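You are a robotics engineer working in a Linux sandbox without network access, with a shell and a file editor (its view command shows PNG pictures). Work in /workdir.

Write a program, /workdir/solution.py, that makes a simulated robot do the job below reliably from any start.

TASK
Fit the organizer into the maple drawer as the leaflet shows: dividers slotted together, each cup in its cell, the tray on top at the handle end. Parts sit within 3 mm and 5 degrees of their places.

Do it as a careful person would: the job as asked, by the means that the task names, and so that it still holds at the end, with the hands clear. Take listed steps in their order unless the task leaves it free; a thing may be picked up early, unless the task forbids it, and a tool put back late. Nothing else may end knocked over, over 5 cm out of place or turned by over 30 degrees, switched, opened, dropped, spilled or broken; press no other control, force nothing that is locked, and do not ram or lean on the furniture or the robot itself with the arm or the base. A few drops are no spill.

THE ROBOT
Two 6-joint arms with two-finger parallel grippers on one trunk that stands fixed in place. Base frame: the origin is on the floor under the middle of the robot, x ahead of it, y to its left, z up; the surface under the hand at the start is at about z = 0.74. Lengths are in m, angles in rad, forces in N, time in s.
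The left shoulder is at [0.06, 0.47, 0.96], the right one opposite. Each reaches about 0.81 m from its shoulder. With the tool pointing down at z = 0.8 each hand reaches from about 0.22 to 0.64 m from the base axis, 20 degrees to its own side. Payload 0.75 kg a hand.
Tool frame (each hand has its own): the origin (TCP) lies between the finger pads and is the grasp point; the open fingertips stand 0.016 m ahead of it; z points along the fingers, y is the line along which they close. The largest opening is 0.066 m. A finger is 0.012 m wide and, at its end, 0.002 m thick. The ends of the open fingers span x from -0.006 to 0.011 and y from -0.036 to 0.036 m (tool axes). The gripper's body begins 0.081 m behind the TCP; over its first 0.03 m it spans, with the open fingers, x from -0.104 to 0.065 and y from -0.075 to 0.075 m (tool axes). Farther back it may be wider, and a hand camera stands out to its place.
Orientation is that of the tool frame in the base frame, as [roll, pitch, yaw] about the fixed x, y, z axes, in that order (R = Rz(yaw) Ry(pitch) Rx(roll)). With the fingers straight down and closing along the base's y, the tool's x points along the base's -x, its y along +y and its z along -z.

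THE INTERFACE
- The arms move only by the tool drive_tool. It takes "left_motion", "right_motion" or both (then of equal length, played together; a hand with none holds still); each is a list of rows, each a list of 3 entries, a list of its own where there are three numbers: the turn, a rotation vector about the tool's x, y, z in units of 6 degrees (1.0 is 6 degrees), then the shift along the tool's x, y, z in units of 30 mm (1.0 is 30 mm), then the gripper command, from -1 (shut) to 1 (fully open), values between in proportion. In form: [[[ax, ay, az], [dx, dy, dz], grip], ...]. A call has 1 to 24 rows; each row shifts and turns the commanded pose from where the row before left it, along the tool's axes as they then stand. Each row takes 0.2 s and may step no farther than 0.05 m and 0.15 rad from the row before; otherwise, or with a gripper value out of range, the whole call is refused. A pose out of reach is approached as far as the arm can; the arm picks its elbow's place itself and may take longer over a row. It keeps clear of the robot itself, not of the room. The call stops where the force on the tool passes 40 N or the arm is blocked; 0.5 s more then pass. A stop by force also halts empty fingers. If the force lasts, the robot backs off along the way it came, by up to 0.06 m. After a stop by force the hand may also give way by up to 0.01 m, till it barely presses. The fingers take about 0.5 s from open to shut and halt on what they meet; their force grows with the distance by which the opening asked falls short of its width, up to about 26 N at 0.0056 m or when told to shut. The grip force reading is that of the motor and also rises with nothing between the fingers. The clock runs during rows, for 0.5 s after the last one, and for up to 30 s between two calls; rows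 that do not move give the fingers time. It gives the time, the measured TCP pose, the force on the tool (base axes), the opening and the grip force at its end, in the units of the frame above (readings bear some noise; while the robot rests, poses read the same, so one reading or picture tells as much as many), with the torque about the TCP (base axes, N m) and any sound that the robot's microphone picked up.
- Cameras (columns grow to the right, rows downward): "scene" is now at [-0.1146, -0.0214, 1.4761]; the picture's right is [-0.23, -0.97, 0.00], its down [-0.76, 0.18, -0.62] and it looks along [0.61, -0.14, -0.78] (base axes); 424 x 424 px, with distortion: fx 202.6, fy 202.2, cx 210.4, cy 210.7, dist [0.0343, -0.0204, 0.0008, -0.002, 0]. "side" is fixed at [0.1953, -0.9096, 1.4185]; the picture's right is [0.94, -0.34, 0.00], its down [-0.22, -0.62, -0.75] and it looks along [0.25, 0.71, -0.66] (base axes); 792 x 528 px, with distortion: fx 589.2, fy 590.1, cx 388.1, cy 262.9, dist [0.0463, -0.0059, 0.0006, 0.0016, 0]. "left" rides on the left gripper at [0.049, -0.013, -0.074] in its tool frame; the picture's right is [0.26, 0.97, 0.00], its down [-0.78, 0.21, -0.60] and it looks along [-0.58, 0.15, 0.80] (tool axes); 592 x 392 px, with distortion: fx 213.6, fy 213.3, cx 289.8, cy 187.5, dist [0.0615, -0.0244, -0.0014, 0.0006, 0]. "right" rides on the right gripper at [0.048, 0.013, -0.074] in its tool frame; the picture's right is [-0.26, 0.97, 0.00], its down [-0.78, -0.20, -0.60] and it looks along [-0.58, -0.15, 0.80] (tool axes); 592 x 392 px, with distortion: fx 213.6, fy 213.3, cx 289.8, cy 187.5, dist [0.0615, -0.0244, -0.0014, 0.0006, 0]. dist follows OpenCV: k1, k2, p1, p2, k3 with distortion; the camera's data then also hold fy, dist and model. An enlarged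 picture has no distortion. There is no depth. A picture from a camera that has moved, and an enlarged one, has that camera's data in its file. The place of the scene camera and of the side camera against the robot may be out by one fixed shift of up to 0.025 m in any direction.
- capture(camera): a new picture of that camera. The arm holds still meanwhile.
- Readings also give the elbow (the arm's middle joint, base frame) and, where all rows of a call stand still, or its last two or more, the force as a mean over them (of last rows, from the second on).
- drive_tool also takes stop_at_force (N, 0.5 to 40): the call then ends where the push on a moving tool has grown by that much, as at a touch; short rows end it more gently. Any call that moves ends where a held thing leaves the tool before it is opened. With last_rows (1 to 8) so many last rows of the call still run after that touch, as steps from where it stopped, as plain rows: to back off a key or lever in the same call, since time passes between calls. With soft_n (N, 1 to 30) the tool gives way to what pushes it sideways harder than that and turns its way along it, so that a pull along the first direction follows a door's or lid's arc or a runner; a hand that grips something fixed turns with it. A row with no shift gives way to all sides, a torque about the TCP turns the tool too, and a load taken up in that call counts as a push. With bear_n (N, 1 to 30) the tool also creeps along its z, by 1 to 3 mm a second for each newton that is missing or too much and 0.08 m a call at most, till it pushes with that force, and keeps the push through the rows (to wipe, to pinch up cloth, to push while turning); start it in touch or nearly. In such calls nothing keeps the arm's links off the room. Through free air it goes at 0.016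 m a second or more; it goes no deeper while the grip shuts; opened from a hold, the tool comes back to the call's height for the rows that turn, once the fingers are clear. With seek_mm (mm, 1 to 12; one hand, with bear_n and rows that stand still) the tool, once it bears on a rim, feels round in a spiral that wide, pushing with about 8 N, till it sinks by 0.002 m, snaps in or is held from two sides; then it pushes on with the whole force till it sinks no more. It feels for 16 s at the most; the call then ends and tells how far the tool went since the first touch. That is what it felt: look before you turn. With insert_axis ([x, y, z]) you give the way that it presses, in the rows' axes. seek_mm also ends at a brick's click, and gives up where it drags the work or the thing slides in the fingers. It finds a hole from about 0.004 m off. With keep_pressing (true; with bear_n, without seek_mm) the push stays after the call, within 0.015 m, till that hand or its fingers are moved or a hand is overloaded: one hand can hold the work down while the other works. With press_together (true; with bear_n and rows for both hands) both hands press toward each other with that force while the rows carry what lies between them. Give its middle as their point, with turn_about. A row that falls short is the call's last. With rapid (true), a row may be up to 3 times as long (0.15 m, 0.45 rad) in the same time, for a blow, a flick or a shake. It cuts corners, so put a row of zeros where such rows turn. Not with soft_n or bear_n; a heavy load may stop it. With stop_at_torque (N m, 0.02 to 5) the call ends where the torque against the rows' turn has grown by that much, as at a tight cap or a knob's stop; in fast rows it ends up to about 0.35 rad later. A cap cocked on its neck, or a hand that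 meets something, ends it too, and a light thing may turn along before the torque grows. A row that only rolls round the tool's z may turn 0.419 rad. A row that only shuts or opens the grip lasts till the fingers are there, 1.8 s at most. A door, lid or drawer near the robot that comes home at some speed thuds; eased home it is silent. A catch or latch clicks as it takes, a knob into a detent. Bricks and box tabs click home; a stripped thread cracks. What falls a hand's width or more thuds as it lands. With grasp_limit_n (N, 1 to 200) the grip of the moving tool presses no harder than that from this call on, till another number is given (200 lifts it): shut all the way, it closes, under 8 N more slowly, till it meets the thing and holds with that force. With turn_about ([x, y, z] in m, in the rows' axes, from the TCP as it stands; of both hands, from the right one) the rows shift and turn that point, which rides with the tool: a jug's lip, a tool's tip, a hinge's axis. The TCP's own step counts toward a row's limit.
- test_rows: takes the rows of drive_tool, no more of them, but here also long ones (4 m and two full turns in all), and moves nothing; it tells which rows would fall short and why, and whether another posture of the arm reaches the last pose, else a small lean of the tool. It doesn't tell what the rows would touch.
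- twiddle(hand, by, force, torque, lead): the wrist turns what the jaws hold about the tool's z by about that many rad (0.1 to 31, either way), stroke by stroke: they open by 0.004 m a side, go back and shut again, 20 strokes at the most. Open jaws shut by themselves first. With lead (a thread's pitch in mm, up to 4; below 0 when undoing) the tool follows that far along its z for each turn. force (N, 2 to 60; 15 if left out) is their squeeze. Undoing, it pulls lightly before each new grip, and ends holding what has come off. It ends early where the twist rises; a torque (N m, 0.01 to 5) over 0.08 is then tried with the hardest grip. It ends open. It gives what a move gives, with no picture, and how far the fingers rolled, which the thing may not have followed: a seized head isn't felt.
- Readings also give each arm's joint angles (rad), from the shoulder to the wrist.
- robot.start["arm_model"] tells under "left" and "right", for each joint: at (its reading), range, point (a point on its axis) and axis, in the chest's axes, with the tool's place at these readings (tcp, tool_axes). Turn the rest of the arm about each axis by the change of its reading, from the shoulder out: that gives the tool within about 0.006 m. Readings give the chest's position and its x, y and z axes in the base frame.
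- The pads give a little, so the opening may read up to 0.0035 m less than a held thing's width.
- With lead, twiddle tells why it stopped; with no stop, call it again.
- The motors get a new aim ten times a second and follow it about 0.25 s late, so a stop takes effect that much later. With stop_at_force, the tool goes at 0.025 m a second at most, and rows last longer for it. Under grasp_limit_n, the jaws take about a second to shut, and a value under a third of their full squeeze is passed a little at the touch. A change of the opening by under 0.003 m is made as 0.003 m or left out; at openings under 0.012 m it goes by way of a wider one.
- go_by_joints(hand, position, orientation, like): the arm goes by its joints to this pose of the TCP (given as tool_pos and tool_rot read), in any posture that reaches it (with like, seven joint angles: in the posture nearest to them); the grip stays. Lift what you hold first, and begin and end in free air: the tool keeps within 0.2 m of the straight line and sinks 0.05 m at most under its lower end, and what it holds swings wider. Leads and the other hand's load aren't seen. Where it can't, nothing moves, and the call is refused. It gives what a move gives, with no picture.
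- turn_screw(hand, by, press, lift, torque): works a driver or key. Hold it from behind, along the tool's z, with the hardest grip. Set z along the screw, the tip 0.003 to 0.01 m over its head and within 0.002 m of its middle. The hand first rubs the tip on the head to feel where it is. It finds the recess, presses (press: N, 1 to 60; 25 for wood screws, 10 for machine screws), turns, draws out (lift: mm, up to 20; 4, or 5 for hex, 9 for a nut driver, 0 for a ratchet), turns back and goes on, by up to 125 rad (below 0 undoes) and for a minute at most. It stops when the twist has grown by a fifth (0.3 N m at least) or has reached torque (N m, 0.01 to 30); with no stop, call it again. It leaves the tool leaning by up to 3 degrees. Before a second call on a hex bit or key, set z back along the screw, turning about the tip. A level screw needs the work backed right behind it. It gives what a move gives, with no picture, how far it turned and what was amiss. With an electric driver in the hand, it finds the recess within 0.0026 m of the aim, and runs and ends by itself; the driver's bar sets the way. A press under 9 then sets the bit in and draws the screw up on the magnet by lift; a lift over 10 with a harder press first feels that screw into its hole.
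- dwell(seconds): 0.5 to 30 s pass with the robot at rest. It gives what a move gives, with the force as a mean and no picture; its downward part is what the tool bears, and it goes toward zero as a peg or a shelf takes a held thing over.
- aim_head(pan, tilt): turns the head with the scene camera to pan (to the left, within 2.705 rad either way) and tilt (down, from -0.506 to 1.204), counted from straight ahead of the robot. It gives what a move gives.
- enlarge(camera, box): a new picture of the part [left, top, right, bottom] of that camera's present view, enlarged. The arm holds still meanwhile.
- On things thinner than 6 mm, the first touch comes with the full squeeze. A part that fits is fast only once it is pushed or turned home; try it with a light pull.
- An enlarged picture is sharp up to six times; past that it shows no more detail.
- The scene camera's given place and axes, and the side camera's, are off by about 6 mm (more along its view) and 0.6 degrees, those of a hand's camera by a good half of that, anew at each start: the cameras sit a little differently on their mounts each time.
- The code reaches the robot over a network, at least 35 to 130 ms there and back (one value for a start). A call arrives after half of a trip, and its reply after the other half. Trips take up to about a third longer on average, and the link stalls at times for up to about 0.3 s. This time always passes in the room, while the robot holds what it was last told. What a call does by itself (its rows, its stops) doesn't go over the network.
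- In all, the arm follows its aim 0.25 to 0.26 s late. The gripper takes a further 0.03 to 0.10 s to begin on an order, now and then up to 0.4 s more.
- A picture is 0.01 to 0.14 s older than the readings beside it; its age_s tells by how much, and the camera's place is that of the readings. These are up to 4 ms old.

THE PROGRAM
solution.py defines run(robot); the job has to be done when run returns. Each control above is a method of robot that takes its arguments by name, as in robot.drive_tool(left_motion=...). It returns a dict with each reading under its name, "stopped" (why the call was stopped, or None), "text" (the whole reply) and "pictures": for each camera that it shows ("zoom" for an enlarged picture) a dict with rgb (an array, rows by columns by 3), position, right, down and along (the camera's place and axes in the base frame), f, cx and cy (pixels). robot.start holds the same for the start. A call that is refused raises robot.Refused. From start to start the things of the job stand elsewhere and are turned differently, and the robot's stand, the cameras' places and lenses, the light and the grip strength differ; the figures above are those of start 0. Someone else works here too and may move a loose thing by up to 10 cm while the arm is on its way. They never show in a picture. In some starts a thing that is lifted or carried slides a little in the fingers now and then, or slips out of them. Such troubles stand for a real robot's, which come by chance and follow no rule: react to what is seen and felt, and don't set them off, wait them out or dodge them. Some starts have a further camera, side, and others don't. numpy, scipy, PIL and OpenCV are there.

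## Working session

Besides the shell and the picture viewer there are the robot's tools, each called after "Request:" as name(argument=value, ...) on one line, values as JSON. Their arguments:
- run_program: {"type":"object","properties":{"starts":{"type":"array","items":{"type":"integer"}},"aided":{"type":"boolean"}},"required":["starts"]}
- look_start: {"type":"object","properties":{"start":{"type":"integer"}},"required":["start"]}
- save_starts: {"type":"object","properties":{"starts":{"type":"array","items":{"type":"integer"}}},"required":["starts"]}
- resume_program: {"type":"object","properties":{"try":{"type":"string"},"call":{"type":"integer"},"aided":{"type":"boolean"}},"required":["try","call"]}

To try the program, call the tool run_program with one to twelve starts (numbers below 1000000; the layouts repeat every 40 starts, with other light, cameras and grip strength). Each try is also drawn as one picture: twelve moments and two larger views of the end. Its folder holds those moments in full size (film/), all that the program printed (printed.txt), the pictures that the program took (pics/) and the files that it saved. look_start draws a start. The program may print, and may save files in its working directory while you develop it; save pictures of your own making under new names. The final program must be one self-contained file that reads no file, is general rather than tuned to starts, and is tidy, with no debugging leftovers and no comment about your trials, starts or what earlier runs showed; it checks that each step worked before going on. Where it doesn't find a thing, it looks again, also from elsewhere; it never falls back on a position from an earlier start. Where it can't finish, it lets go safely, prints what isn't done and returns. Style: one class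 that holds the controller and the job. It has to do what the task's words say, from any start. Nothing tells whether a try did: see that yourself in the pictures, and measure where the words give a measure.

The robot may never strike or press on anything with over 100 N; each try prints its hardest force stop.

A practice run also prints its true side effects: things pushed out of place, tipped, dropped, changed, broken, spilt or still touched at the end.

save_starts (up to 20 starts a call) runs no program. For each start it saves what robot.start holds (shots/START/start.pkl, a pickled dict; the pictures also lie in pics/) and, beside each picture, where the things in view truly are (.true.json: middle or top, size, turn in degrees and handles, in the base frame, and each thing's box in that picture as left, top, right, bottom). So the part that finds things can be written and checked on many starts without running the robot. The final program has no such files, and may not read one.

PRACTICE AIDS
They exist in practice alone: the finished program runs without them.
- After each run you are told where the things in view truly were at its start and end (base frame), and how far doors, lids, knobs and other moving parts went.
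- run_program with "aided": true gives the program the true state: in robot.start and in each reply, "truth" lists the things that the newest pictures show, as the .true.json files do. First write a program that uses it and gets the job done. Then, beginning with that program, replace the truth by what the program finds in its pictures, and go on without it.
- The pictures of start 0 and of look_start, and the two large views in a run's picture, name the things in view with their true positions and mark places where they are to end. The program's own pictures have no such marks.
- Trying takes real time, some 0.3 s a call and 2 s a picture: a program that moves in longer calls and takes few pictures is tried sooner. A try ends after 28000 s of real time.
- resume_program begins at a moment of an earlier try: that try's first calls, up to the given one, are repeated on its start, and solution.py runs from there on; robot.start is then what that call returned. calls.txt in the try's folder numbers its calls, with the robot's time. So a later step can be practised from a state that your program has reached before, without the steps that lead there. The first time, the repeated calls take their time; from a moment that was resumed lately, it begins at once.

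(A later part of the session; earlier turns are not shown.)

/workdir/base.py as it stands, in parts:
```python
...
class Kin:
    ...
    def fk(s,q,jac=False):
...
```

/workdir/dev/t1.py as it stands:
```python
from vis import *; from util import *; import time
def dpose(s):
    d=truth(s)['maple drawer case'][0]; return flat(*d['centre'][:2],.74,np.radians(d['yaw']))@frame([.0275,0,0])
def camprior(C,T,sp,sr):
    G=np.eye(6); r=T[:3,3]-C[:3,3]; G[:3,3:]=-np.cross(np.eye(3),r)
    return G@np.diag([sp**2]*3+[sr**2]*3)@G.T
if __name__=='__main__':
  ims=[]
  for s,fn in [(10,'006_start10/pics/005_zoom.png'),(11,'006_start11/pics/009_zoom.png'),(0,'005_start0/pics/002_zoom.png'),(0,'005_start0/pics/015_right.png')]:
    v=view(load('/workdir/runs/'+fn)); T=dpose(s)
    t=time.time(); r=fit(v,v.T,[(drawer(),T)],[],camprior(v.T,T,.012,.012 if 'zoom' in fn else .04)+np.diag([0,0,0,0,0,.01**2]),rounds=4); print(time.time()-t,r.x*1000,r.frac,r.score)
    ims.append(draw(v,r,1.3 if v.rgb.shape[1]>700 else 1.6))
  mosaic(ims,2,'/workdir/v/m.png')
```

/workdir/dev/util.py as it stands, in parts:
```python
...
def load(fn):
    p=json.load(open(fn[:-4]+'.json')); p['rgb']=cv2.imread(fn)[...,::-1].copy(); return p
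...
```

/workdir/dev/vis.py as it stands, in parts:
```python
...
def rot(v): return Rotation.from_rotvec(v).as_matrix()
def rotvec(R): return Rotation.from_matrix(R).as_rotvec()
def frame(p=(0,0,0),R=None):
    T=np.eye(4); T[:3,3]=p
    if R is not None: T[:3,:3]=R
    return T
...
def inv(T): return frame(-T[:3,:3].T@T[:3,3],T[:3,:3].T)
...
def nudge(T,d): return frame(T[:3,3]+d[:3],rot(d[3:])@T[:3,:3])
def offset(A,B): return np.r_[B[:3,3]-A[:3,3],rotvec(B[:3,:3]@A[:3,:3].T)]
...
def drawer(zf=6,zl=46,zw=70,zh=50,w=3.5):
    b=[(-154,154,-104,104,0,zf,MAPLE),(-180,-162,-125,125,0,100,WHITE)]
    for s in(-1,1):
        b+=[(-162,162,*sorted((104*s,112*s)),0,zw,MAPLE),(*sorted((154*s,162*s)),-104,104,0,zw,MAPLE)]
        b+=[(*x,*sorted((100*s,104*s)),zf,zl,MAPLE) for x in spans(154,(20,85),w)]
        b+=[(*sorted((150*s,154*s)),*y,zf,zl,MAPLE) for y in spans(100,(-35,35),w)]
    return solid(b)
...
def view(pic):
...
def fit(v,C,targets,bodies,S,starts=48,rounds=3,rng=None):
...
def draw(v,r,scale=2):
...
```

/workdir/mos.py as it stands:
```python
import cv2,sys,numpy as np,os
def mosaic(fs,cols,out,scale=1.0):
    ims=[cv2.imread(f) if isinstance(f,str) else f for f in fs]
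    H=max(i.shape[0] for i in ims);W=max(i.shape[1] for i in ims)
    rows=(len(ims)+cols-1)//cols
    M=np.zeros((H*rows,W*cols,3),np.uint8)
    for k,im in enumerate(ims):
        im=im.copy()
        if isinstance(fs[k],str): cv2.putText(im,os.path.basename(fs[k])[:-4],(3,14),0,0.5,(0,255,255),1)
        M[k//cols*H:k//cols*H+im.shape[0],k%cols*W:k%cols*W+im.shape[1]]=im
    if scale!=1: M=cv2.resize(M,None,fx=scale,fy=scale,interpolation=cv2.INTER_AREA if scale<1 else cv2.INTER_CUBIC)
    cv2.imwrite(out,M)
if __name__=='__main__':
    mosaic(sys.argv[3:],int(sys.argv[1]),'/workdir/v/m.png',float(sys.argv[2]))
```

```bash
cd /workdir && ls runs/008_start0 runs/008_start0/pics | head -70; cat runs/008_start0/calls.txt | tail -5; python3 -c "
import pickle
L=pickle.load(open('runs/008_start0/log.pkl','rb'))
print([ (l['kind'],l['tag']) for l in L['log']][:20])
print(L['start'].keys())
print(L['start']['truth'])
print(L['start']['arm_model'])
"; python3 mos.py 2 1 $(ls runs/008_start0/pics/*zoom.png) $(ls runs/008_start0/pics/*right.png | sed -n '3p;6p;9p')
```

```text
runs/008_start0:
calls.txt
film
film.png
log.pkl
pics
printed.txt
solution.py

runs/008_start0/pics:
000_left.json
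000_left.png
000_right.json
000_right.png
000_scene.json
000_scene.png
000_side.json
000_side.png
004_zoom.json
004_zoom.png
007_zoom.json
007_zoom.png
009_zoom.json
009_zoom.png
014_right.json
014_right.png
018_right.json
018_right.png
021_right.json
021_right.png
024_right.json
024_right.png
026_right.json
026_right.png
029_right.json
029_right.png
033_right.json
033_right.png
036_right.json
036_right.png
040_right.json
040_right.png
042_right.json
042_right.png
045_right.json
045_right.png
047_right.json
047_right.png
053_right.json
053_right.png
057_right.json
057_right.png
059_right.json
059_right.png
062_right.json
062_right.png
064_right.json
064_right.png
068_right.json
068_right.png
074_right.json
074_right.png
079_right.json
079_right.png
081_right.json
081_right.png
084_right.json
084_right.png
086_right.json
086_right.png
121 183.5 s capture
122 184.2 s drive_tool
123 184.3 s capture
124 185.1 s drive_tool
125 185.1 s capture
[('move', ''), ('move', ''), ('pic', 'sidezoom'), ('move', ''), ('pic', 'sidezoom'), ('move', ''), ('pic', 'sidezoom'), ('move', ''), ('move', ''), ('move', 'pose'), ('pic', 'pose'), ('move', 'pose'), ('pic', 'pose'), ('move', 'pose'), ('pic', 'pose'), ('move', 'pose'), ('pic', 'pose'), ('move', 'pose'), ('pic', 'pose'), ('move', 'pose')]
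dict_keys(['stopped', 'text', 'time_s', 'left_tool_pos', 'left_tool_rot', 'left_contact_force', 'left_torque', 'left_grip_width', 'left_gripper_force', 'left_joint angles', 'left_elbow', 'right_tool_pos', 'right_tool_rot', 'right_contact_force', 'right_torque', 'right_grip_width', 'right_gripper_force', 'right_joint angles', 'right_elbow', 'chest position', 'chest axes', 'head pan, tilt', 'truth', 'arm_model'])
[{'name': 'maple drawer case', 'centre': [0.449, -0.177, 0.79], 'size': [0.379, 0.25, 0.1], 'yaw': 90.0, 'tilt': 0, 'foot_top_z': [0.74, 0.84]}, {'name': 'long divider', 'centre': [0.455, 0.249, 0.766], 'size': [0.307, 0.006, 0.04], 'yaw': 19.0, 'tilt': 0, 'foot_top_z': [0.746, 0.786]}, {'name': 'cross divider', 'centre': [0.483, 0.17, 0.766], 'size': [0.207, 0.006, 0.04], 'yaw': 19.0, 'tilt': 0, 'foot_top_z': [0.746, 0.786]}, {'name': 'long divider', 'centre': [0.469, 0.21, 0.766], 'size': [0.307, 0.006, 0.04], 'yaw': 19.0, 'tilt': 0, 'foot_top_z': [0.746, 0.786]}, {'name': 'cross divider', 'centre': [0.496, 0.131, 0.766], 'size': [0.207, 0.006, 0.04], 'yaw': 19.0, 'tilt': 0, 'foot_top_z': [0.746, 0.786]}, {'name': 'blue organizer cup', 'centre': [0.581, -0.431, 0.776], 'size': [0.056, 0.056, 0.06], 'yaw': -43.0, 'tilt': 0, 'foot_top_z': [0.746, 0.806]}, {'name': 'white organizer cup', 'centre': [0.344, -0.465, 0.776], 'size': [0.056, 0.056, 0.06], 'yaw': 14.0, 'tilt': 0, 'foot_top_z': [0.746, 0.806]}, {'name': 'sliding top tray', 'centre': [0.469, -0.547, 0.757], 'size': [0.056, 0.206, 0.022], 'yaw': -86.0, 'tilt': 0, 'foot_top_z': [0.746, 0.768]}, {'name': 'divider board', 'centre': [0.476, 0.19, 0.75], 'size': [0.17, 0.3, 0.02], 'yaw': -71.0, 'tilt': 0, 'foot_top_z': [0.74, 0.76]}, {'name': 'cup board', 'centre': [0.466, -0.5, 0.743], 'size': [0.17, 0.3, 0.006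], 'yaw': -86.0, 'tilt': 0, 'foot_top_z': [0.74, 0.746]}]
{'left': {'at': [0.95347, 0.51644, 0.0, 1.11911, 0.00105, 1.53083, 0.94754], 'range': [[-3.05433, 3.05433], [-1.81514, 1.22173], [0.0, 0.0], [0.03491, 3.10669], [-3.05433, 3.05433], [-1.8326, 2.19911], [-3.05433, 3.05433]], 'point': [[0.06, 0.47, -0.048], [0.06, 0.47, 0.0], [0.06, 0.47, 0.0], [0.1757, 0.307, 0.2315], [0.2912, 0.1442, 0.2186], [0.349, 0.0629, 0.2121], [0.3474, 0.0649, 0.1074]], 'axis': [[0.0, 0.0, -1.0], [0.8155, 0.5788, 0.0], [0.0, 0.0, 0.0], [0.8155, 0.5788, 0.0], [-0.5776, 0.8138, 0.0646], [0.8154, 0.5788, -0.001], [0.015, -0.0195, 0.9997]], 'slides': [False, False, False, False, False, False, False], 'tcp': [0.3461, 0.0667, 0.0124], 'tool_axes': [[-0.9999, 0.005, 0.0143], [0.0053, 0.9998, 0.0194], [-0.0142, 0.0195, -0.9997]]}, 'right': {'at': [0.28833, 0.10751, 0.0, 1.4933, 0.00175, 1.56155, 0.28501], 'range': [[-3.05433, 3.05433], [-1.81514, 1.22173], [0.0, 0.0], [0.03491, 3.10669], [-3.05433, 3.05433], [-1.8326, 2.19911], [-3.05433, 3.05433]], 'point': [[0.06, -0.47, -0.048], [0.06, -0.47, 0.0], [0.06, -0.47, 0.0], [0.1476, -0.444, 0.2919], [0.3393, -0.3872, 0.2859], [0.4351, -0.3587, 0.2829], [0.433, -0.3592, 0.1782]], 'axis': [[0.0, 0.0, 1.0], [-0.2844, 0.9587, 0.0], [0.0, 0.0, 0.0], [-0.2844, 0.9587, 0.0], [0.9583, 0.2842, -0.03], [-0.2843, 0.9587, 0.0018], [-0.0204, -0.0042, -0.9998]], 'slides': [False, False, False, False, False, False, False], 'tcp': [0.4311, -0.3596, 0.0832], 'tool_axes': [[-0.9998, -0.0024, 0.0196], [-0.0025, 1.0, -0.0041], [-0.0196, -0.0042, -0.9998]]}}
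```

View /workdir/v/m.png

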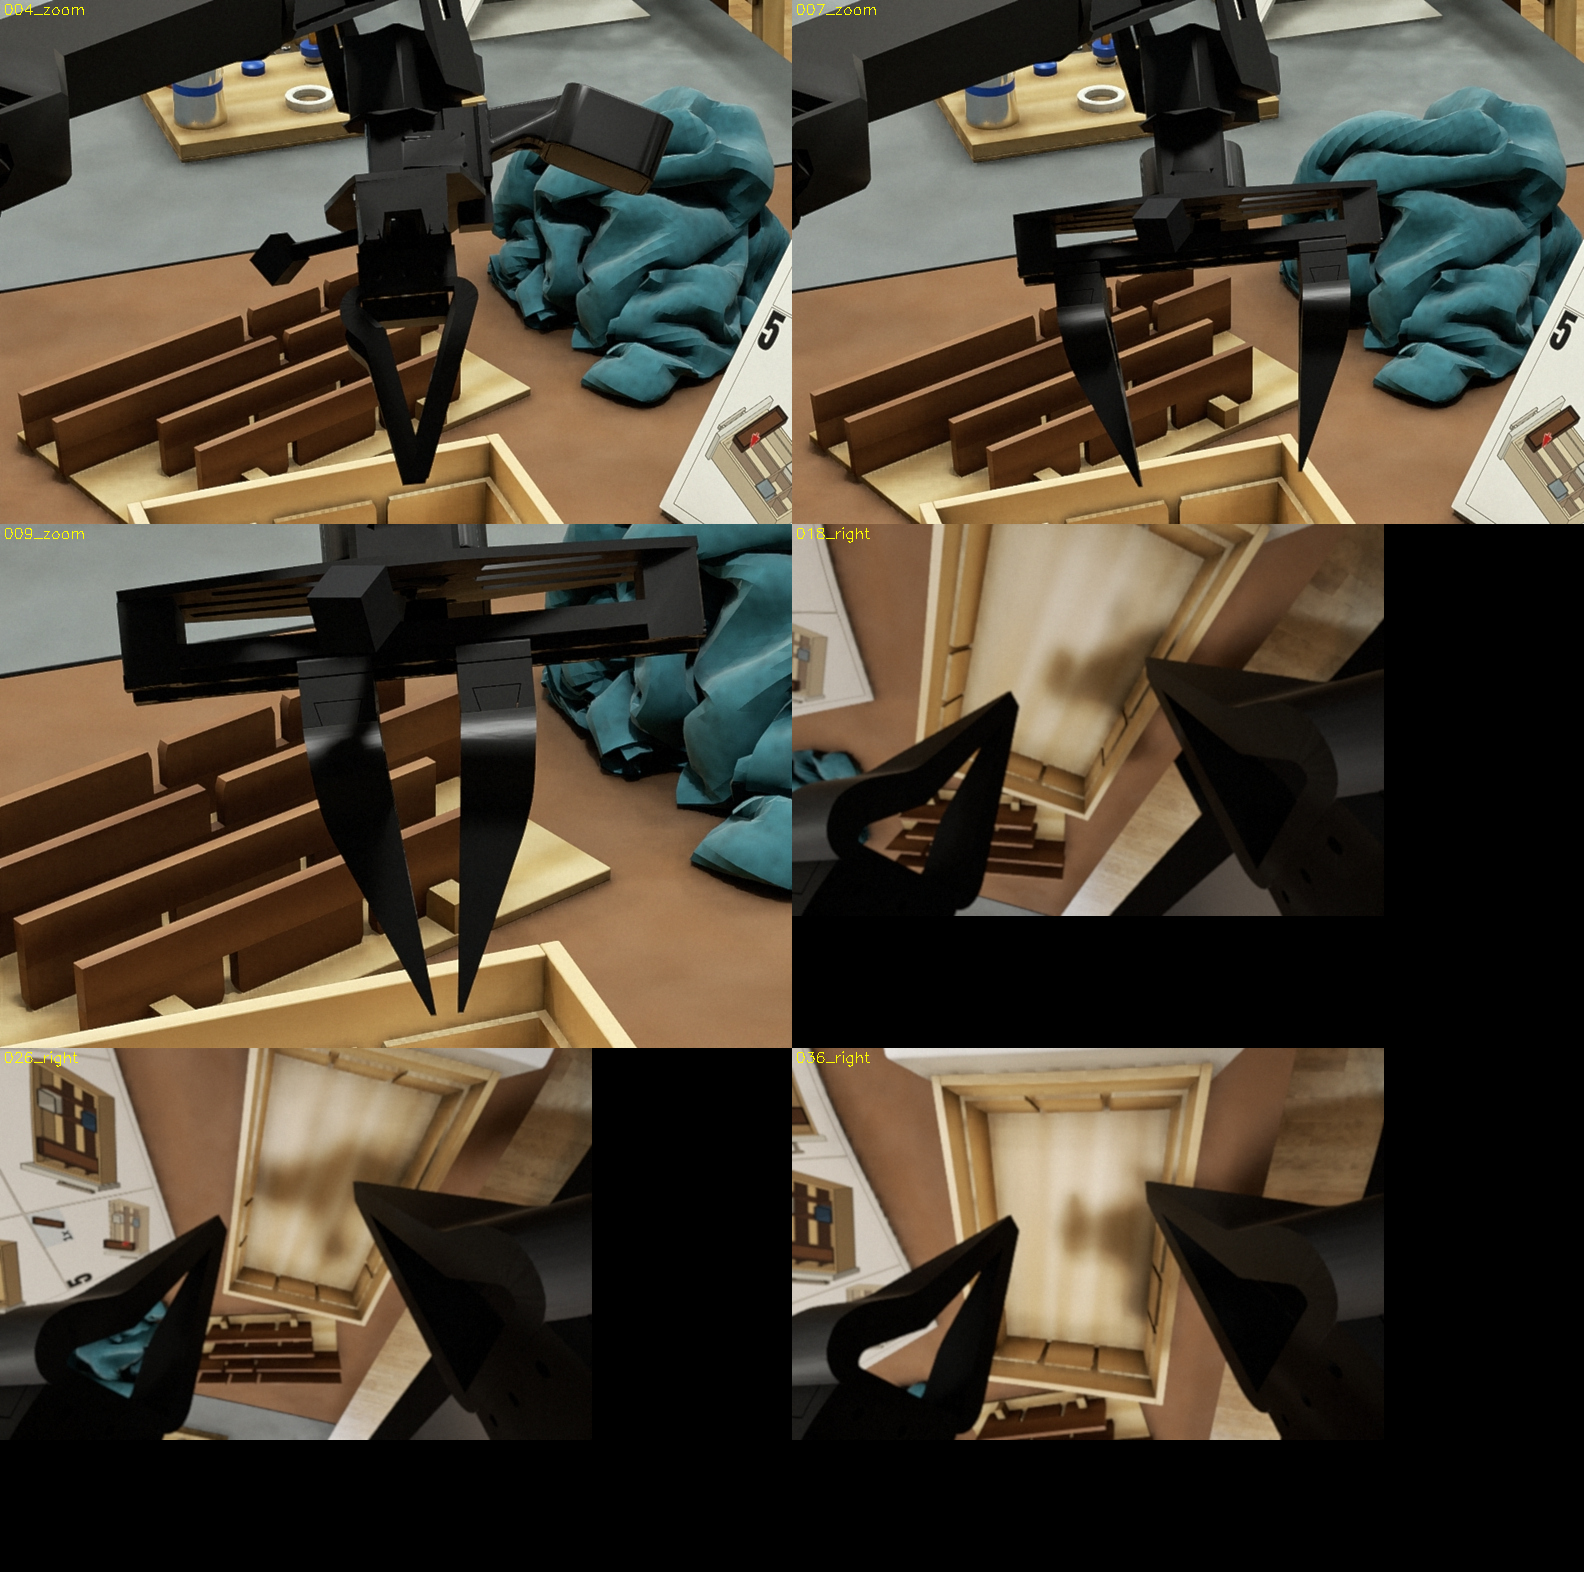

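```bash
cd /workdir/dev && cat > t4.py <<'E'
from t1 import *
import pickle
out={}
for s in (0,16):
    L=pickle.load(open(f'/workdir/runs/008_start{s}/log.pkl','rb'))
    pics=[l for l in L['log'] if l['kind']=='pic' and l['tag'] in('pose','jt')]
    vs=[view(l['pic']) for l in pics]
    mx=np.percentile([v.rgb.max(2) for v in vs[:26]],85,axis=0)
    cv2.imwrite(f'/workdir/v/mx{s}.png',mx.astype(np.uint8))
    mask=cv2.dilate((mx<75).astype(np.uint8),np.ones((7,7)))>0
    T=dpose(s); res=[]; ims=[]
    for l,v in zip(pics,vs):
        v.free&=~mask
        best=None
        for seed in range(2):
            r=fit(v,v.T,[(drawer(),T)],[],camprior(v.T,T,.012,.05),rounds=4,rng=np.random.default_rng(seed))
            if best is None or r.score>best.score: best=r
        r=best
        Ta=nudge(T,r.x); C=T@inv(Ta)@v.T
        d=offset(v.T,C); q=np.array(l['r']['right_joint angles'])[[0,1,3,4,5,6]]
        print(l['tag'],np.round(d[:3]*1000,1),np.round(np.degrees(d[3:]),2),'frac %.2f sc %.0f'%(r.frac[0],r.score),np.round(q,2))
        res.append(dict(tag=l['tag'],C=C,Cr=v.T,q=q,r=l['r'],info=r.info,Ta=Ta,T=T,frac=r.frac[0]))
        ims.append(draw(v,r,1.3))
    out[s]=dict(res=res,start=L['start'],cmds=[l for l in L['log'] if l['kind']=='move'])
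    mosaic(ims[:6],2,f'/workdir/v/m{s}.png')
pickle.dump(out,open('cal.pkl','wb'))
E
python3 t4.py
```

```text
pose [-10.    9.4  -5.3] [-3.86 -3.33  2.27] frac 0.71 sc 247 [0.62 0.79 0.87 0.12 1.81 0.38]
pose [-1.3  4.8  3.6] [-2.89 -3.3   3.15] frac 0.80 sc 188 [ 0.74  0.42  1.45 -0.15  1.31 -1.38]
pose [-9.  10.8 -3.6] [-4.48 -3.36  2.6 ] frac 0.85 sc 192 [ 0.64  0.48  1.34 -0.05  1.14  0.21]
pose [-1.1  2.7  1.5] [-2.97 -3.33  2.41] frac 0.76 sc 167 [ 0.73  0.38  1.36  0.07  1.41 -1.42]
pose [-2.9  5.   4.2] [-3.4  -3.    1.95] frac 0.83 sc 216 [ 0.63  0.59  0.98 -0.14  1.6  -1.39]
pose [-6.3  4.6 -3.1] [-3.3  -3.45  2.94] frac 0.87 sc 207 [ 0.77  0.39  1.44 -0.01  1.14 -0.03]
pose [ 2.3  6.9 -2. ] [-3.44 -2.44  2.25] frac 0.78 sc 200 [ 0.63  0.78  0.87  0.15  1.71 -2.48]
pose [-3.   5.1  4.4] [-2.86 -3.36  3.37] frac 0.82 sc 259 [ 0.75  0.47  1.43 -0.28  1.44 -0.95]
pose [-4.  14.6 -4.7] [-3.59 -3.15  2.05] frac 0.90 sc 205 [ 0.88  0.51  1.18 -0.3   1.44  1.52]
pose [-5.8 12.1 -5.3] [-3.41 -3.28  2.15] frac 0.81 sc 201 [ 0.84  0.5   1.18 -0.14  1.48  1.41]
pose [-5.  13.7 -6. ] [-3.57 -3.    1.6 ] frac 0.82 sc 214 [0.77 0.8  0.7  0.06 1.61 2.08]
pose [-3.8 13.7 -3.1] [-4.26 -2.15  3.42] frac 0.75 sc 175 [0.45 0.33 1.61 0.32 1.   2.13]
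pose [-3.2  2.4 -0.7] [-3.48 -2.82  2.36] frac 0.84 sc 150 [ 0.53  0.66  1.03  0.15  1.42 -1.29]
pose [-9.1 12.  -6.1] [-4.11 -3.65  2.15] frac 0.87 sc 205 [ 0.75  0.53  1.19 -0.12  1.26  0.52]
pose [-6.4  9.7 -4.7] [-4.1  -2.72  3.26] frac 0.84 sc 204 [0.63 0.35 1.57 0.09 1.32 0.81]
pose [-2.4 11.7 -4.2] [-3.5  -2.63  2.61] frac 0.75 sc 156 [ 0.69  0.45  1.33 -0.    1.36  2.14]
pose [-4.4 11.8 -2. ] [-4.24 -2.11  2.79] frac 0.86 sc 195 [ 0.62  0.41  1.47 -0.15  1.12  0.75]
pose [-4.6  3.2  3.3] [-2.21 -3.55  1.89] frac 0.76 sc 164 [ 0.9   0.78  0.75 -0.18  1.66 -1.31]
pose [-4.3 15.1 -2.5] [-4.39 -2.92  2.83] frac 0.77 sc 160 [0.53 0.53 1.21 0.06 1.36 2.25]
pose [-2.6  1.9  1. ] [-2.61 -3.45  2.13] frac 0.82 sc 183 [ 0.74  0.7   0.97  0.05  1.48 -1.61]
pose [1.5 9.4 2.2] [-3.19 -2.87  3.37] frac 0.75 sc 182 [ 0.69  0.38  1.55 -0.02  1.22 -2.7 ]
pose [-2.5  1.7  0.4] [-3.34 -2.96  2.02] frac 0.82 sc 147 [ 0.56  0.57  1.04  0.14  1.52 -1.51]
pose [-3.3  3.3  1.6] [-2.89 -3.35  2.17] frac 0.81 sc 172 [ 0.71  0.66  0.98  0.01  1.5  -1.5 ]
pose [-7.1  5.  -3.5] [-3.23 -3.49  3.42] frac 0.83 sc 190 [ 0.77  0.25  1.73 -0.03  0.89  0.06]
pose [0.6 3.6 3.4] [-2.95 -2.97  3.44] frac 0.77 sc 178 [ 0.69  0.32  1.64 -0.07  1.19 -1.43]
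pose [-0.6  7.2  4.9] [-2.85 -3.2   3.35] frac 0.81 sc 234 [ 0.77  0.4   1.53 -0.22  1.2  -1.61]
jt [-3.7  8.   1.7] [-3.84 -2.47  3.07] frac 0.78 sc 196 [ 0.71  0.35  1.63 -0.01  1.19 -0.09]
jt [-3.9  7.8  1.6] [-3.77 -2.45  3.06] frac 0.77 sc 193 [ 0.71  0.35  1.63 -0.    1.2  -0.08]
jt [-3.6  8.1  1.9] [-3.81 -2.38  3.03] frac 0.76 sc 185 [ 0.72  0.35  1.64  0.    1.2  -0.08]
jt [-4.8  6.4  0. ] [-3.61 -2.94  3.31] frac 0.76 sc 201 [ 0.73  0.35  1.64  0.    1.2  -0.08]
jt [-5.   6.1 -0.4] [-3.53 -2.95  3.33] frac 0.77 sc 208 [ 0.73  0.35  1.64  0.01  1.21 -0.07]
jt [-4.9  6.  -0.1] [-3.47 -3.    3.42] frac 0.78 sc 200 [ 0.73  0.35  1.66  0.02  1.21 -0.07]
jt [-5.2  6.2 -0.3] [-3.54 -2.97  3.41] frac 0.78 sc 203 [ 0.73  0.36  1.66  0.02  1.21 -0.07]
jt [-4.5  7.   0.7] [-3.67 -2.74  3.29] frac 0.78 sc 199 [ 0.73  0.36  1.66  0.01  1.21 -0.07]
jt [-4.9  6.5  0.4] [-3.62 -2.82  3.32] frac 0.77 sc 207 [ 0.72  0.36  1.65  0.    1.2  -0.07]
jt [-3.4  8.2  2.1] [-3.83 -2.36  3.12] frac 0.79 sc 191 [ 0.72  0.36  1.65  0.    1.2  -0.08]
jt [-3.7  7.9  1.9] [-3.74 -2.34  3.11] frac 0.79 sc 198 [ 0.71  0.36  1.64  0.    1.19 -0.09]
jt [-4.3  7.3  0.9] [-3.75 -2.49  3.16] frac 0.78 sc 201 [ 0.71  0.36  1.63 -0.    1.19 -0.09]
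jt [-4.5  7.7  1.2] [-3.85 -2.43  3.04] frac 0.77 sc 193 [ 0.7   0.35  1.62 -0.01  1.18 -0.09]
jt [-4.2  6.7  0.8] [-3.7  -2.64  3.22] frac 0.78 sc 210 [ 0.7   0.34  1.62 -0.02  1.18 -0.09]
jt [-3.6  7.3  2.1] [-3.79 -2.36  3.06] frac 0.71 sc 178 [ 0.7   0.34  1.62 -0.02  1.17 -0.1 ]
jt [-3.5  7.   2. ] [-3.77 -2.34  3.1 ] frac 0.83 sc 165 [ 0.69  0.33  1.61 -0.03  1.17 -0.11]
jt [-3.7  9.9  3.7] [-4.18 -2.08  2.62] frac 0.82 sc 171 [ 0.68  0.33  1.61 -0.03  1.16 -0.12]
jt [-4.3  9.1  2.8] [-4.06 -2.38  2.75] frac 0.73 sc 176 [ 0.68  0.32  1.6  -0.04  1.16 -0.12]
jt [-4.3  9.4  3. ] [-4.1  -2.32  2.7 ] frac 0.74 sc 173 [ 0.68  0.32  1.6  -0.04  1.16 -0.12]
jt [-3.7  9.1  3. ] [-4.06 -2.24  2.69] frac 0.77 sc 168 [ 0.68  0.32  1.61 -0.03  1.16 -0.12]
jt [-4.2  7.8  2.2] [-3.91 -2.43  2.9 ] frac 0.81 sc 164 [ 0.68  0.32  1.61 -0.02  1.17 -0.12]
jt [-2.3  6.6  2.5] [-3.7  -2.15  3.09] frac 0.83 sc 168 [ 0.69  0.32  1.61 -0.02  1.18 -0.12]
jt [-3.8  6.1  1.1] [-3.62 -2.63  3.11] frac 0.77 sc 201 [ 0.7   0.32  1.62 -0.02  1.18 -0.1 ]
jt [-3.8  6.4  1.3] [-3.66 -2.7   3.15] frac 0.77 sc 188 [ 0.7   0.32  1.62 -0.01  1.18 -0.09]
jt [-3.8  7.3  1.2] [-3.71 -2.55  3.07] frac 0.79 sc 188 [ 0.71  0.33  1.63 -0.    1.19 -0.09]
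jt [-3.7  7.3  1.4] [-3.71 -2.48  3.06] frac 0.79 sc 193 [ 0.71  0.34  1.63  0.    1.19 -0.09]
pose [ 3.5 -8.7 -1.2] [2.18 2.84 0.2 ] frac 0.82 sc 235 [ 0.75  0.5   1.3  -0.06  1.17  0.35]
pose [  8.7 -10.8  -4.5] [2.56 4.37 1.27] frac 0.78 sc 173 [ 0.81  0.78  0.64 -0.13  1.78 -1.2 ]
pose [ 3.1 -7.3 -2.5] [2.43 2.4  0.57] frac 0.84 sc 221 [ 0.56  0.61  1.07  0.05  1.28 -0.25]
pose [ 2.2 -4.8 -5.4] [3.13 3.43 1.12] frac 0.76 sc 204 [ 0.59  0.93  0.59  0.16  1.84 -2.49]
pose [  5.3 -10.4  -4.4] [2.68 4.23 0.5 ] frac 0.80 sc 304 [ 0.76  0.85  0.62 -0.28  1.96 -0.84]
pose [5.7 1.  4.9] [ 1.65  4.2  -0.35] frac 0.76 sc 212 [ 0.64  0.53  1.14 -0.02  1.6  -0.13]
pose [-0.1 -4.1  0.1] [2.44 1.14 0.71] frac 0.76 sc 164 [0.38 0.53 1.24 0.36 1.18 1.99]
pose [ 0.2 -4.1 -2.6] [2.35 1.99 0.79] frac 0.82 sc 186 [0.43 0.5  1.21 0.16 1.28 2.45]
pose [ 4.6 -6.5 -4.5] [3.13 3.01 0.63] frac 0.83 sc 178 [ 0.57  0.43  1.31  0.09  1.37 -1.07]
pose [-5.4  2.4  1. ] [ 1.07  2.09 -1.  ] frac 0.81 sc 148 [ 0.71  0.52  1.27  0.14  1.29 -1.13]
pose [ 2.3 -8.4 -1.8] [2.19 2.69 0.16] frac 0.84 sc 209 [ 0.67  0.45  1.31 -0.09  1.2   0.44]
pose [ 3.4 -8.  -5.7] [3.1  3.1  0.64] frac 0.85 sc 213 [ 0.54  0.59  1.02 -0.04  1.56 -1.05]
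pose [-0.1 -6.7 -1.8] [1.97 2.92 1.32] frac 0.87 sc 179 [0.65 0.88 0.57 0.   1.7  2.1 ]
pose [  3.8 -10.2  -3.6] [3.01 3.79 0.43] frac 0.79 sc 259 [ 0.67  0.87  0.68 -0.2   1.93 -0.56]
pose [  3.4 -10.    0.6] [1.87 3.31 0.36] frac 0.82 sc 210 [ 0.82  0.7   0.98 -0.17  1.35  0.9 ]
pose [ 1.6 -6.8 -7.2] [2.55 3.07 0.14] frac 0.77 sc 221 [ 0.57  0.6   1.12 -0.18  1.44 -1.61]
pose [ 1.6 -5.4 -1.9] [1.78 3.07 0.85] frac 0.70 sc 140 [0.76 0.67 0.95 0.05 1.46 2.51]
pose [ 3.8 -5.4 -7. ] [3.07 3.26 0.23] frac 0.70 sc 161 [ 0.55  0.63  1.14  0.06  1.41 -1.82]
pose [-10.    3.6   4.5] [ 0.55  1.33 -0.66] frac 0.77 sc 162 [ 0.66  0.63  0.96  0.14  1.54 -1.4 ]
pose [ 5.3 -5.4 -6.2] [2.77 3.58 0.44] frac 0.69 sc 153 [ 0.62  0.62  1.09  0.02  1.45 -1.58]
pose [  3.9 -10.4  -7. ] [2.53 3.49 0.41] frac 0.84 sc 211 [ 0.72  0.93  0.6  -0.2   1.59 -1.75]
pose [  3.5 -10.1  -0.6] [2.9  3.09 0.46] frac 0.70 sc 241 [ 0.72  0.61  1.16 -0.    1.4   0.31]
pose [ 1.8 -8.9 -4.3] [3.11 2.6  0.84] frac 0.91 sc 215 [ 0.56  0.6   0.98 -0.    1.58 -0.5 ]
pose [ 3.6 -5.8 -0.3] [2.5  1.77 0.69] frac 0.77 sc 228 [0.48 0.58 1.21 0.41 1.1  2.1 ]
pose [ 1.9 -6.7 -7.2] [ 2.19  2.99 -0.02] frac 0.82 sc 232 [ 0.58  0.68  1.06 -0.23  1.34 -1.79]
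pose [ 1.5 -4.  -2.6] [2.39 1.75 0.37] frac 0.89 sc 186 [ 0.58  0.68  1.07  0.19  1.22 -0.79]
jt [ 1.8 -7.3 -3. ] [ 2.84  2.63 -0.01] frac 0.87 sc 201 [ 0.66  0.47  1.44  0.01  1.25 -0.14]
jt [ 3.1 -6.7 -1.9] [ 2.72  2.93 -0.08] frac 0.83 sc 208 [ 0.67  0.47  1.44  0.01  1.26 -0.13]
jt [ 2.4 -7.3 -2.8] [2.84 2.73 0.01] frac 0.81 sc 207 [ 0.68  0.47  1.45  0.01  1.27 -0.13]
jt [ 2.2 -7.5 -2.8] [2.91 2.74 0.02] frac 0.81 sc 216 [ 0.68  0.47  1.45  0.02  1.27 -0.12]
jt [ 2.7 -7.1 -2.5] [ 2.91  2.84 -0.05] frac 0.81 sc 220 [ 0.69  0.47  1.46  0.02  1.28 -0.12]
jt [ 3.  -6.9 -2.4] [ 2.89  2.87 -0.08] frac 0.82 sc 216 [ 0.69  0.48  1.46  0.03  1.28 -0.11]
jt [ 2.4 -6.9 -2.4] [ 2.89  2.88 -0.07] frac 0.81 sc 210 [ 0.69  0.48  1.46  0.03  1.28 -0.11]
jt [ 2.1 -6.9 -2.7] [ 2.8   2.92 -0.09] frac 0.79 sc 205 [ 0.69  0.48  1.46  0.02  1.28 -0.11]
jt [ 2.5 -6.5 -2.8] [ 2.73  2.79 -0.09] frac 0.81 sc 219 [ 0.69  0.48  1.46  0.02  1.27 -0.12]
jt [ 2.1 -7.5 -3.3] [2.86 2.67 0.02] frac 0.81 sc 217 [ 0.68  0.48  1.46  0.01  1.26 -0.12]
jt [ 2.8 -6.8 -2.6] [ 2.78  2.89 -0.1 ] frac 0.81 sc 240 [ 0.68  0.48  1.45  0.01  1.27 -0.13]
jt [ 2.4 -7.2 -2.7] [ 2.81  2.78 -0.08] frac 0.84 sc 208 [ 0.67  0.47  1.45  0.    1.25 -0.13]
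jt [ 3.1 -6.  -1.5] [ 2.62  3.01 -0.17] frac 0.81 sc 218 [ 0.67  0.47  1.44 -0.    1.25 -0.13]
jt [ 1.9 -7.6 -3.5] [2.81 2.65 0.01] frac 0.88 sc 200 [ 0.66  0.46  1.44 -0.01  1.24 -0.14]
jt [ 1.9 -6.7 -2.8] [ 2.69  2.69 -0.01] frac 0.80 sc 193 [ 0.66  0.45  1.44 -0.01  1.24 -0.14]
jt [ 1.4 -9.7 -5.2] [3.05 2.26 0.35] frac 0.73 sc 206 [ 0.65  0.45  1.43 -0.02  1.24 -0.14]
jt [ 3.7 -6.8 -2. ] [ 2.66  3.05 -0.02] frac 0.71 sc 205 [ 0.64  0.45  1.42 -0.02  1.23 -0.15]
jt [ 3.3 -7.1 -2.5] [2.66 2.91 0.04] frac 0.73 sc 200 [ 0.64  0.44  1.41 -0.03  1.23 -0.16]
jt [ 3.  -7.4 -3.1] [2.71 2.77 0.07] frac 0.74 sc 195 [ 0.64  0.44  1.41 -0.02  1.23 -0.16]
jt [ 3.5 -7.5 -2.3] [2.71 2.91 0.07] frac 0.72 sc 194 [ 0.64  0.44  1.42 -0.02  1.23 -0.16]
jt [ 3.1 -7.  -2.2] [2.67 2.95 0.04] frac 0.72 sc 199 [ 0.65  0.44  1.42 -0.02  1.24 -0.16]
jt [ 3.  -6.9 -2.6] [2.7  2.81 0.  ] frac 0.73 sc 200 [ 0.65  0.44  1.42 -0.01  1.24 -0.16]
jt [ 2.9 -6.7 -2.2] [2.67 2.83 0.  ] frac 0.83 sc 193 [ 0.66  0.44  1.43 -0.01  1.24 -0.14]
jt [ 3.3 -6.8 -1.8] [2.69 2.96 0.05] frac 0.85 sc 195 [ 0.66  0.44  1.44  0.    1.25 -0.14]
jt [ 2.2 -6.7 -2.6] [ 2.76  2.72 -0.02] frac 0.81 sc 212 [ 0.66  0.45  1.44  0.    1.25 -0.14]
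jt [ 3.  -6.2 -1.8] [ 2.64  2.92 -0.09] frac 0.81 sc 214 [ 0.67  0.46  1.44  0.01  1.25 -0.13]
```

```bash
cd /workdir/dev && cat > t5.py <<'E'
from t1 import *
import pickle
sys.path.insert(0,'/workdir')
from base import Kin
from scipy.optimize import least_squares
cal=pickle.load(open('cal.pkl','rb'))
for s,c in cal.items():
    k=Kin(c['start']['arm_model']['right'],np.array(c['start']['chest position']))
    res=[r for r in c['res'] if r['tag']=='pose']
    # camera in tool
    M=[];
    for r in res:
        Tt=frame(r['r']['right_tool_pos'],Rotation.from_euler('xyz',r['r']['right_tool_rot']).as_matrix()); r['Tt']=Tt
        M.append(inv(Tt)@r['Cr']); 
    print('mount',M[0][:3,3]*1000,np.std([m[:3,3] for m in M],0)*1000,np.std([rotvec(m[:3,:3]@M[0][:3,:3].T) for m in M],0)*1000)
    print('fk-read',np.std([offset(k.fk(r['q']),r['Tt']) for r in res],0)*1000,np.mean([offset(k.fk(r['q']),r['Tt']) for r in res],0)*1000)
    def model(x,r,mode):
        q=r['q']; dq=x[:6].copy()
        T0,J=k.fk(q,True)
        if mode>=1:
            # gravity torque of a point mass near the wrist
            lever=J[2]+np.cross(J[3:].T,T0[:3,:3]@[0,0,-.12])[:,2]
            dq+=x[15:21]*lever
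        if mode>=2: dq+=x[21:27]*(q-[.6,.5,1.2,0,1.4,0])
        d=offset(T0,k.fk(q+dq))
        Tt=nudge(r['Tt'],d)
        return Tt@inv(r['Tt'])@r['Cr']@frame(x[6:9],rot(x[9:12]))
    for mode in(0,1,2):
        def f(x,raw=False):
            out=[];R=[]
            for r in res:
                C=model(x,r,mode); D=nudge(r['T'],np.r_[x[12],x[13],0,0,0,x[14]])
                pred=r['Cr']@inv(C)@D
                e=offset(r['Ta'],pred)
                S=np.linalg.inv(r['info'])+np.diag([.0005**2]*3+[.003**2]*3)
                out.append(np.linalg.solve(np.linalg.cholesky(S),e)); R.append(e)
            if raw: return np.array(R)
            return np.r_[np.concatenate(out),x/np.r_[[.03]*6,[.004]*3,[.008]*3,.0005,.0005,.005,[.1]*6,[.01]*6]]
        o=least_squares(f,np.zeros(27),loss='soft_l1',f_scale=2)
        R=f(o.x,True)
        print(s,mode,'cost',round(o.cost,1),'dq',o.x[:6]*1000,'mount',o.x[6:12]*1000,'\n   drawer',o.x[12:15]*1000,'flex',o.x[15:21]*1000,'gain',o.x[21:]*1000,'\n   mad',np.median(np.abs(R),0)*1480)
    print(np.round(R*1000,1))
E
python3 t5.py
```

```text
mount [ 48.913  13.001 -74.56 ] [0.213 0.326 0.209] [0.811 0.885 0.978]
fk-read [0.242 0.211 0.362 0.927 1.173 0.813] [ 0.207  0.004  0.062 -0.078 -0.279  0.077]
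0 0 cost 61.5 dq [ 34.566  15.077 -10.605 -79.601  -4.817  -2.056] mount [ 2.658 -2.621 -4.711 -4.654 -4.507 -4.374] 
   drawer [0.427 0.154 7.209] flex [0. 0. 0. 0. 0. 0.] gain [0. 0. 0. 0. 0. 0.] 
   mad [0.391 0.294 0.41  3.175 3.438 2.538]
0 1 cost 60.0 dq [ 34.818  12.734  -5.356 -79.731  -3.093  -2.125] mount [ 2.65  -3.12  -4.072 -4.701 -4.558 -4.351] 
   drawer [0.287 0.055 7.284] flex [  0.     -1.925  19.394 -59.567 -27.505   0.001] gain [0. 0. 0. 0. 0. 0.] 
   mad [0.333 0.318 0.432 3.678 3.371 2.822]
0 2 cost 59.2 dq [ 34.763   8.607  -3.832 -79.734  -2.01   -2.17 ] mount [ 2.65  -3.373 -3.738 -4.717 -4.565 -4.383] 
   drawer [ 0.212 -0.004  7.424] flex [  0.     -9.191  26.095  -9.689 -36.62    0.008] gain [ 1.66  -1.29   0.01  -4.222 -0.47   0.318] 
   mad [0.319 0.335 0.458 3.74  3.504 2.426]
[[  0.5   0.2   0.2   1.3  -5.7  -0.7]
 [ -0.1   0.1  -0.6  -1.7  -2.4  -0.9]
 [ -0.1   0.6   0.4 -11.6  -5.4  -3.2]
 [ -0.3   0.2  -0.3  -0.8   0.4  -1.6]
 [ -0.    0.1   0.3  -1.8  -0.2   1.5]
 [  0.2  -0.4  -0.2   0.5   1.6   2.1]
 [  0.1   0.8  -0.1  -4.3   3.4   4.1]
 [ -0.1  -0.5  -0.3  -1.2  -2.   -0.4]
 [ -0.1  -0.2  -0.3  -6.3   4.1  -1.5]
 [ -0.4  -0.   -0.1   0.    0.6  -0.2]
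 [ -0.3  -0.1   0.   -1.   -2.1   3.4]
 [  0.8  -0.1   0.8  -5.2 -10.6  -1.5]
 [  0.3   0.3   0.1   2.7  -0.9   2.1]
 [  0.    0.7  -0.9  -8.7  -4.5  -2.9]
 [  0.1   0.1   0.6  -4.3  -0.2  -1.3]
 [ -0.5  -0.2   0.    2.1  -2.2  -0.8]
 [ -0.4   0.4   1.8  -5.6  10.7  -3.7]
 [ -0.2  -0.4  -0.5   3.3   3.8   2.4]
 [  0.4   0.5   0.9  -7.5 -17.6   5.6]
 [  0.1  -0.3  -0.3   4.7  -2.5  -2.3]
 [  0.3   0.1   0.3  -5.   -6.6  -0.3]
 [  0.    0.1   0.2   2.4  -2.3   1.7]
 [ -0.4   0.3  -0.1   2.1  -1.7   0.3]
 [  0.1  -0.2  -0.2  -0.8  -2.2  -0.9]
 [  0.3  -0.2  -0.2  -2.2  -0.2  -2.1]
 [ -0.2  -0.1  -0.5  -4.7  -2.4  -2.3]]
mount [ 48.08   12.639 -74.214] [0.308 0.348 0.238] [0.718 0.852 1.209]
fk-read [0.328 0.34  0.328 0.954 1.232 1.217] [-0.154 -0.049 -0.187  0.235  0.332 -0.128]
16 0 cost 234.6 dq [-25.929   0.626  -2.556  62.47   21.062 -35.375] mount [-1.265 -2.166  3.007 -4.619  3.717 -0.283] 
   drawer [ 0.092  0.148 -2.634] flex [0. 0. 0. 0. 0. 0.] gain [0. 0. 0. 0. 0. 0.] 
   mad [0.383 0.519 0.775 6.417 5.902 2.581]
16 1 cost 228.5 dq [-26.374  -3.357 -17.042  62.627  25.056 -35.112] mount [-1.209 -3.337  4.945 -3.707  3.391 -0.238] 
   drawer [-0.093  0.018 -3.254] flex [  -0.      -0.807  -43.779 -117.059  -41.038    0.028] gain [0. 0. 0. 0. 0. 0.] 
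   mad [0.378 0.502 0.833 5.957 5.486 3.324]
16 2 cost 221.4 dq [-26.277   0.732 -22.237  62.962  23.514 -35.526] mount [-1.205 -2.969  4.421 -3.734  3.341 -0.253] 
   drawer [ 0.079  0.155 -3.375] flex [ -0.      6.179 -63.873 -40.414 -34.89   -0.   ] gain [-3.052  4.511  3.385 -4.639  3.268 -1.461] 
   mad [0.369 0.402 0.842 5.868 5.074 3.14 ]
[[  0.5   0.5   0.5   6.9   1.2   4.3]
 [  0.3  -0.3   0.9  10.4  11.3   3. ]
 [  0.3  -0.9  -0.1  -1.1   0.9   0.5]
 [ -0.2   0.2  -1.    4.2   8.9   1.1]
 [ -0.    0.4   0.2   3.6   2.7  -1.5]
 [ -1.7   1.3   3.1 -19.6  21.5 -15.3]
 [ -0.5  -0.   -1.   -1.5  -1.2   1.2]
 [ -0.2  -0.3  -1.   -1.2   1.7   0.3]
 [  0.3  -0.    0.1   5.8   7.2   5.1]
 [ -4.3  -0.3   4.6 -22.5 -13.6 -20.7]
 [  0.4  -0.1   0.1   3.9   0.4   1.3]
 [  0.1  -0.7  -0.3   3.7   4.1   0.6]
 [ -0.1  -0.2  -0.6  -2.3   2.   -3.4]
 [  0.2  -0.   -0.5   1.    1.6  -0.9]
 [ -0.1   0.5   1.4   7.3   2.8   1.3]
 [  0.2  -0.2  -0.   -0.   -3.2   2.9]
 [  0.1   0.7   0.1   1.9   2.2  -2.2]
 [  0.2   0.1  -0.7   4.6   8.1   1.6]
 [ -4.2  -2.5   7.7 -34.9 -27.1 -27.3]
 [  0.6   0.4  -0.1   2.8   9.2   3. ]
 [  0.1  -0.5   0.7   9.8  -3.3  -2.7]
 [  0.4   0.2  -0.2  10.4   3.6   4.5]
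 [  0.3  -0.6  -0.9   4.   -1.9   0.8]
 [ -0.6   0.   -0.7   4.    7.9   2. ]
 [  0.2   0.    0.2  -2.3  -5.4   3.7]
 [ -0.1   0.4   0.1  -3.9  -8.3  -0.3]]
```

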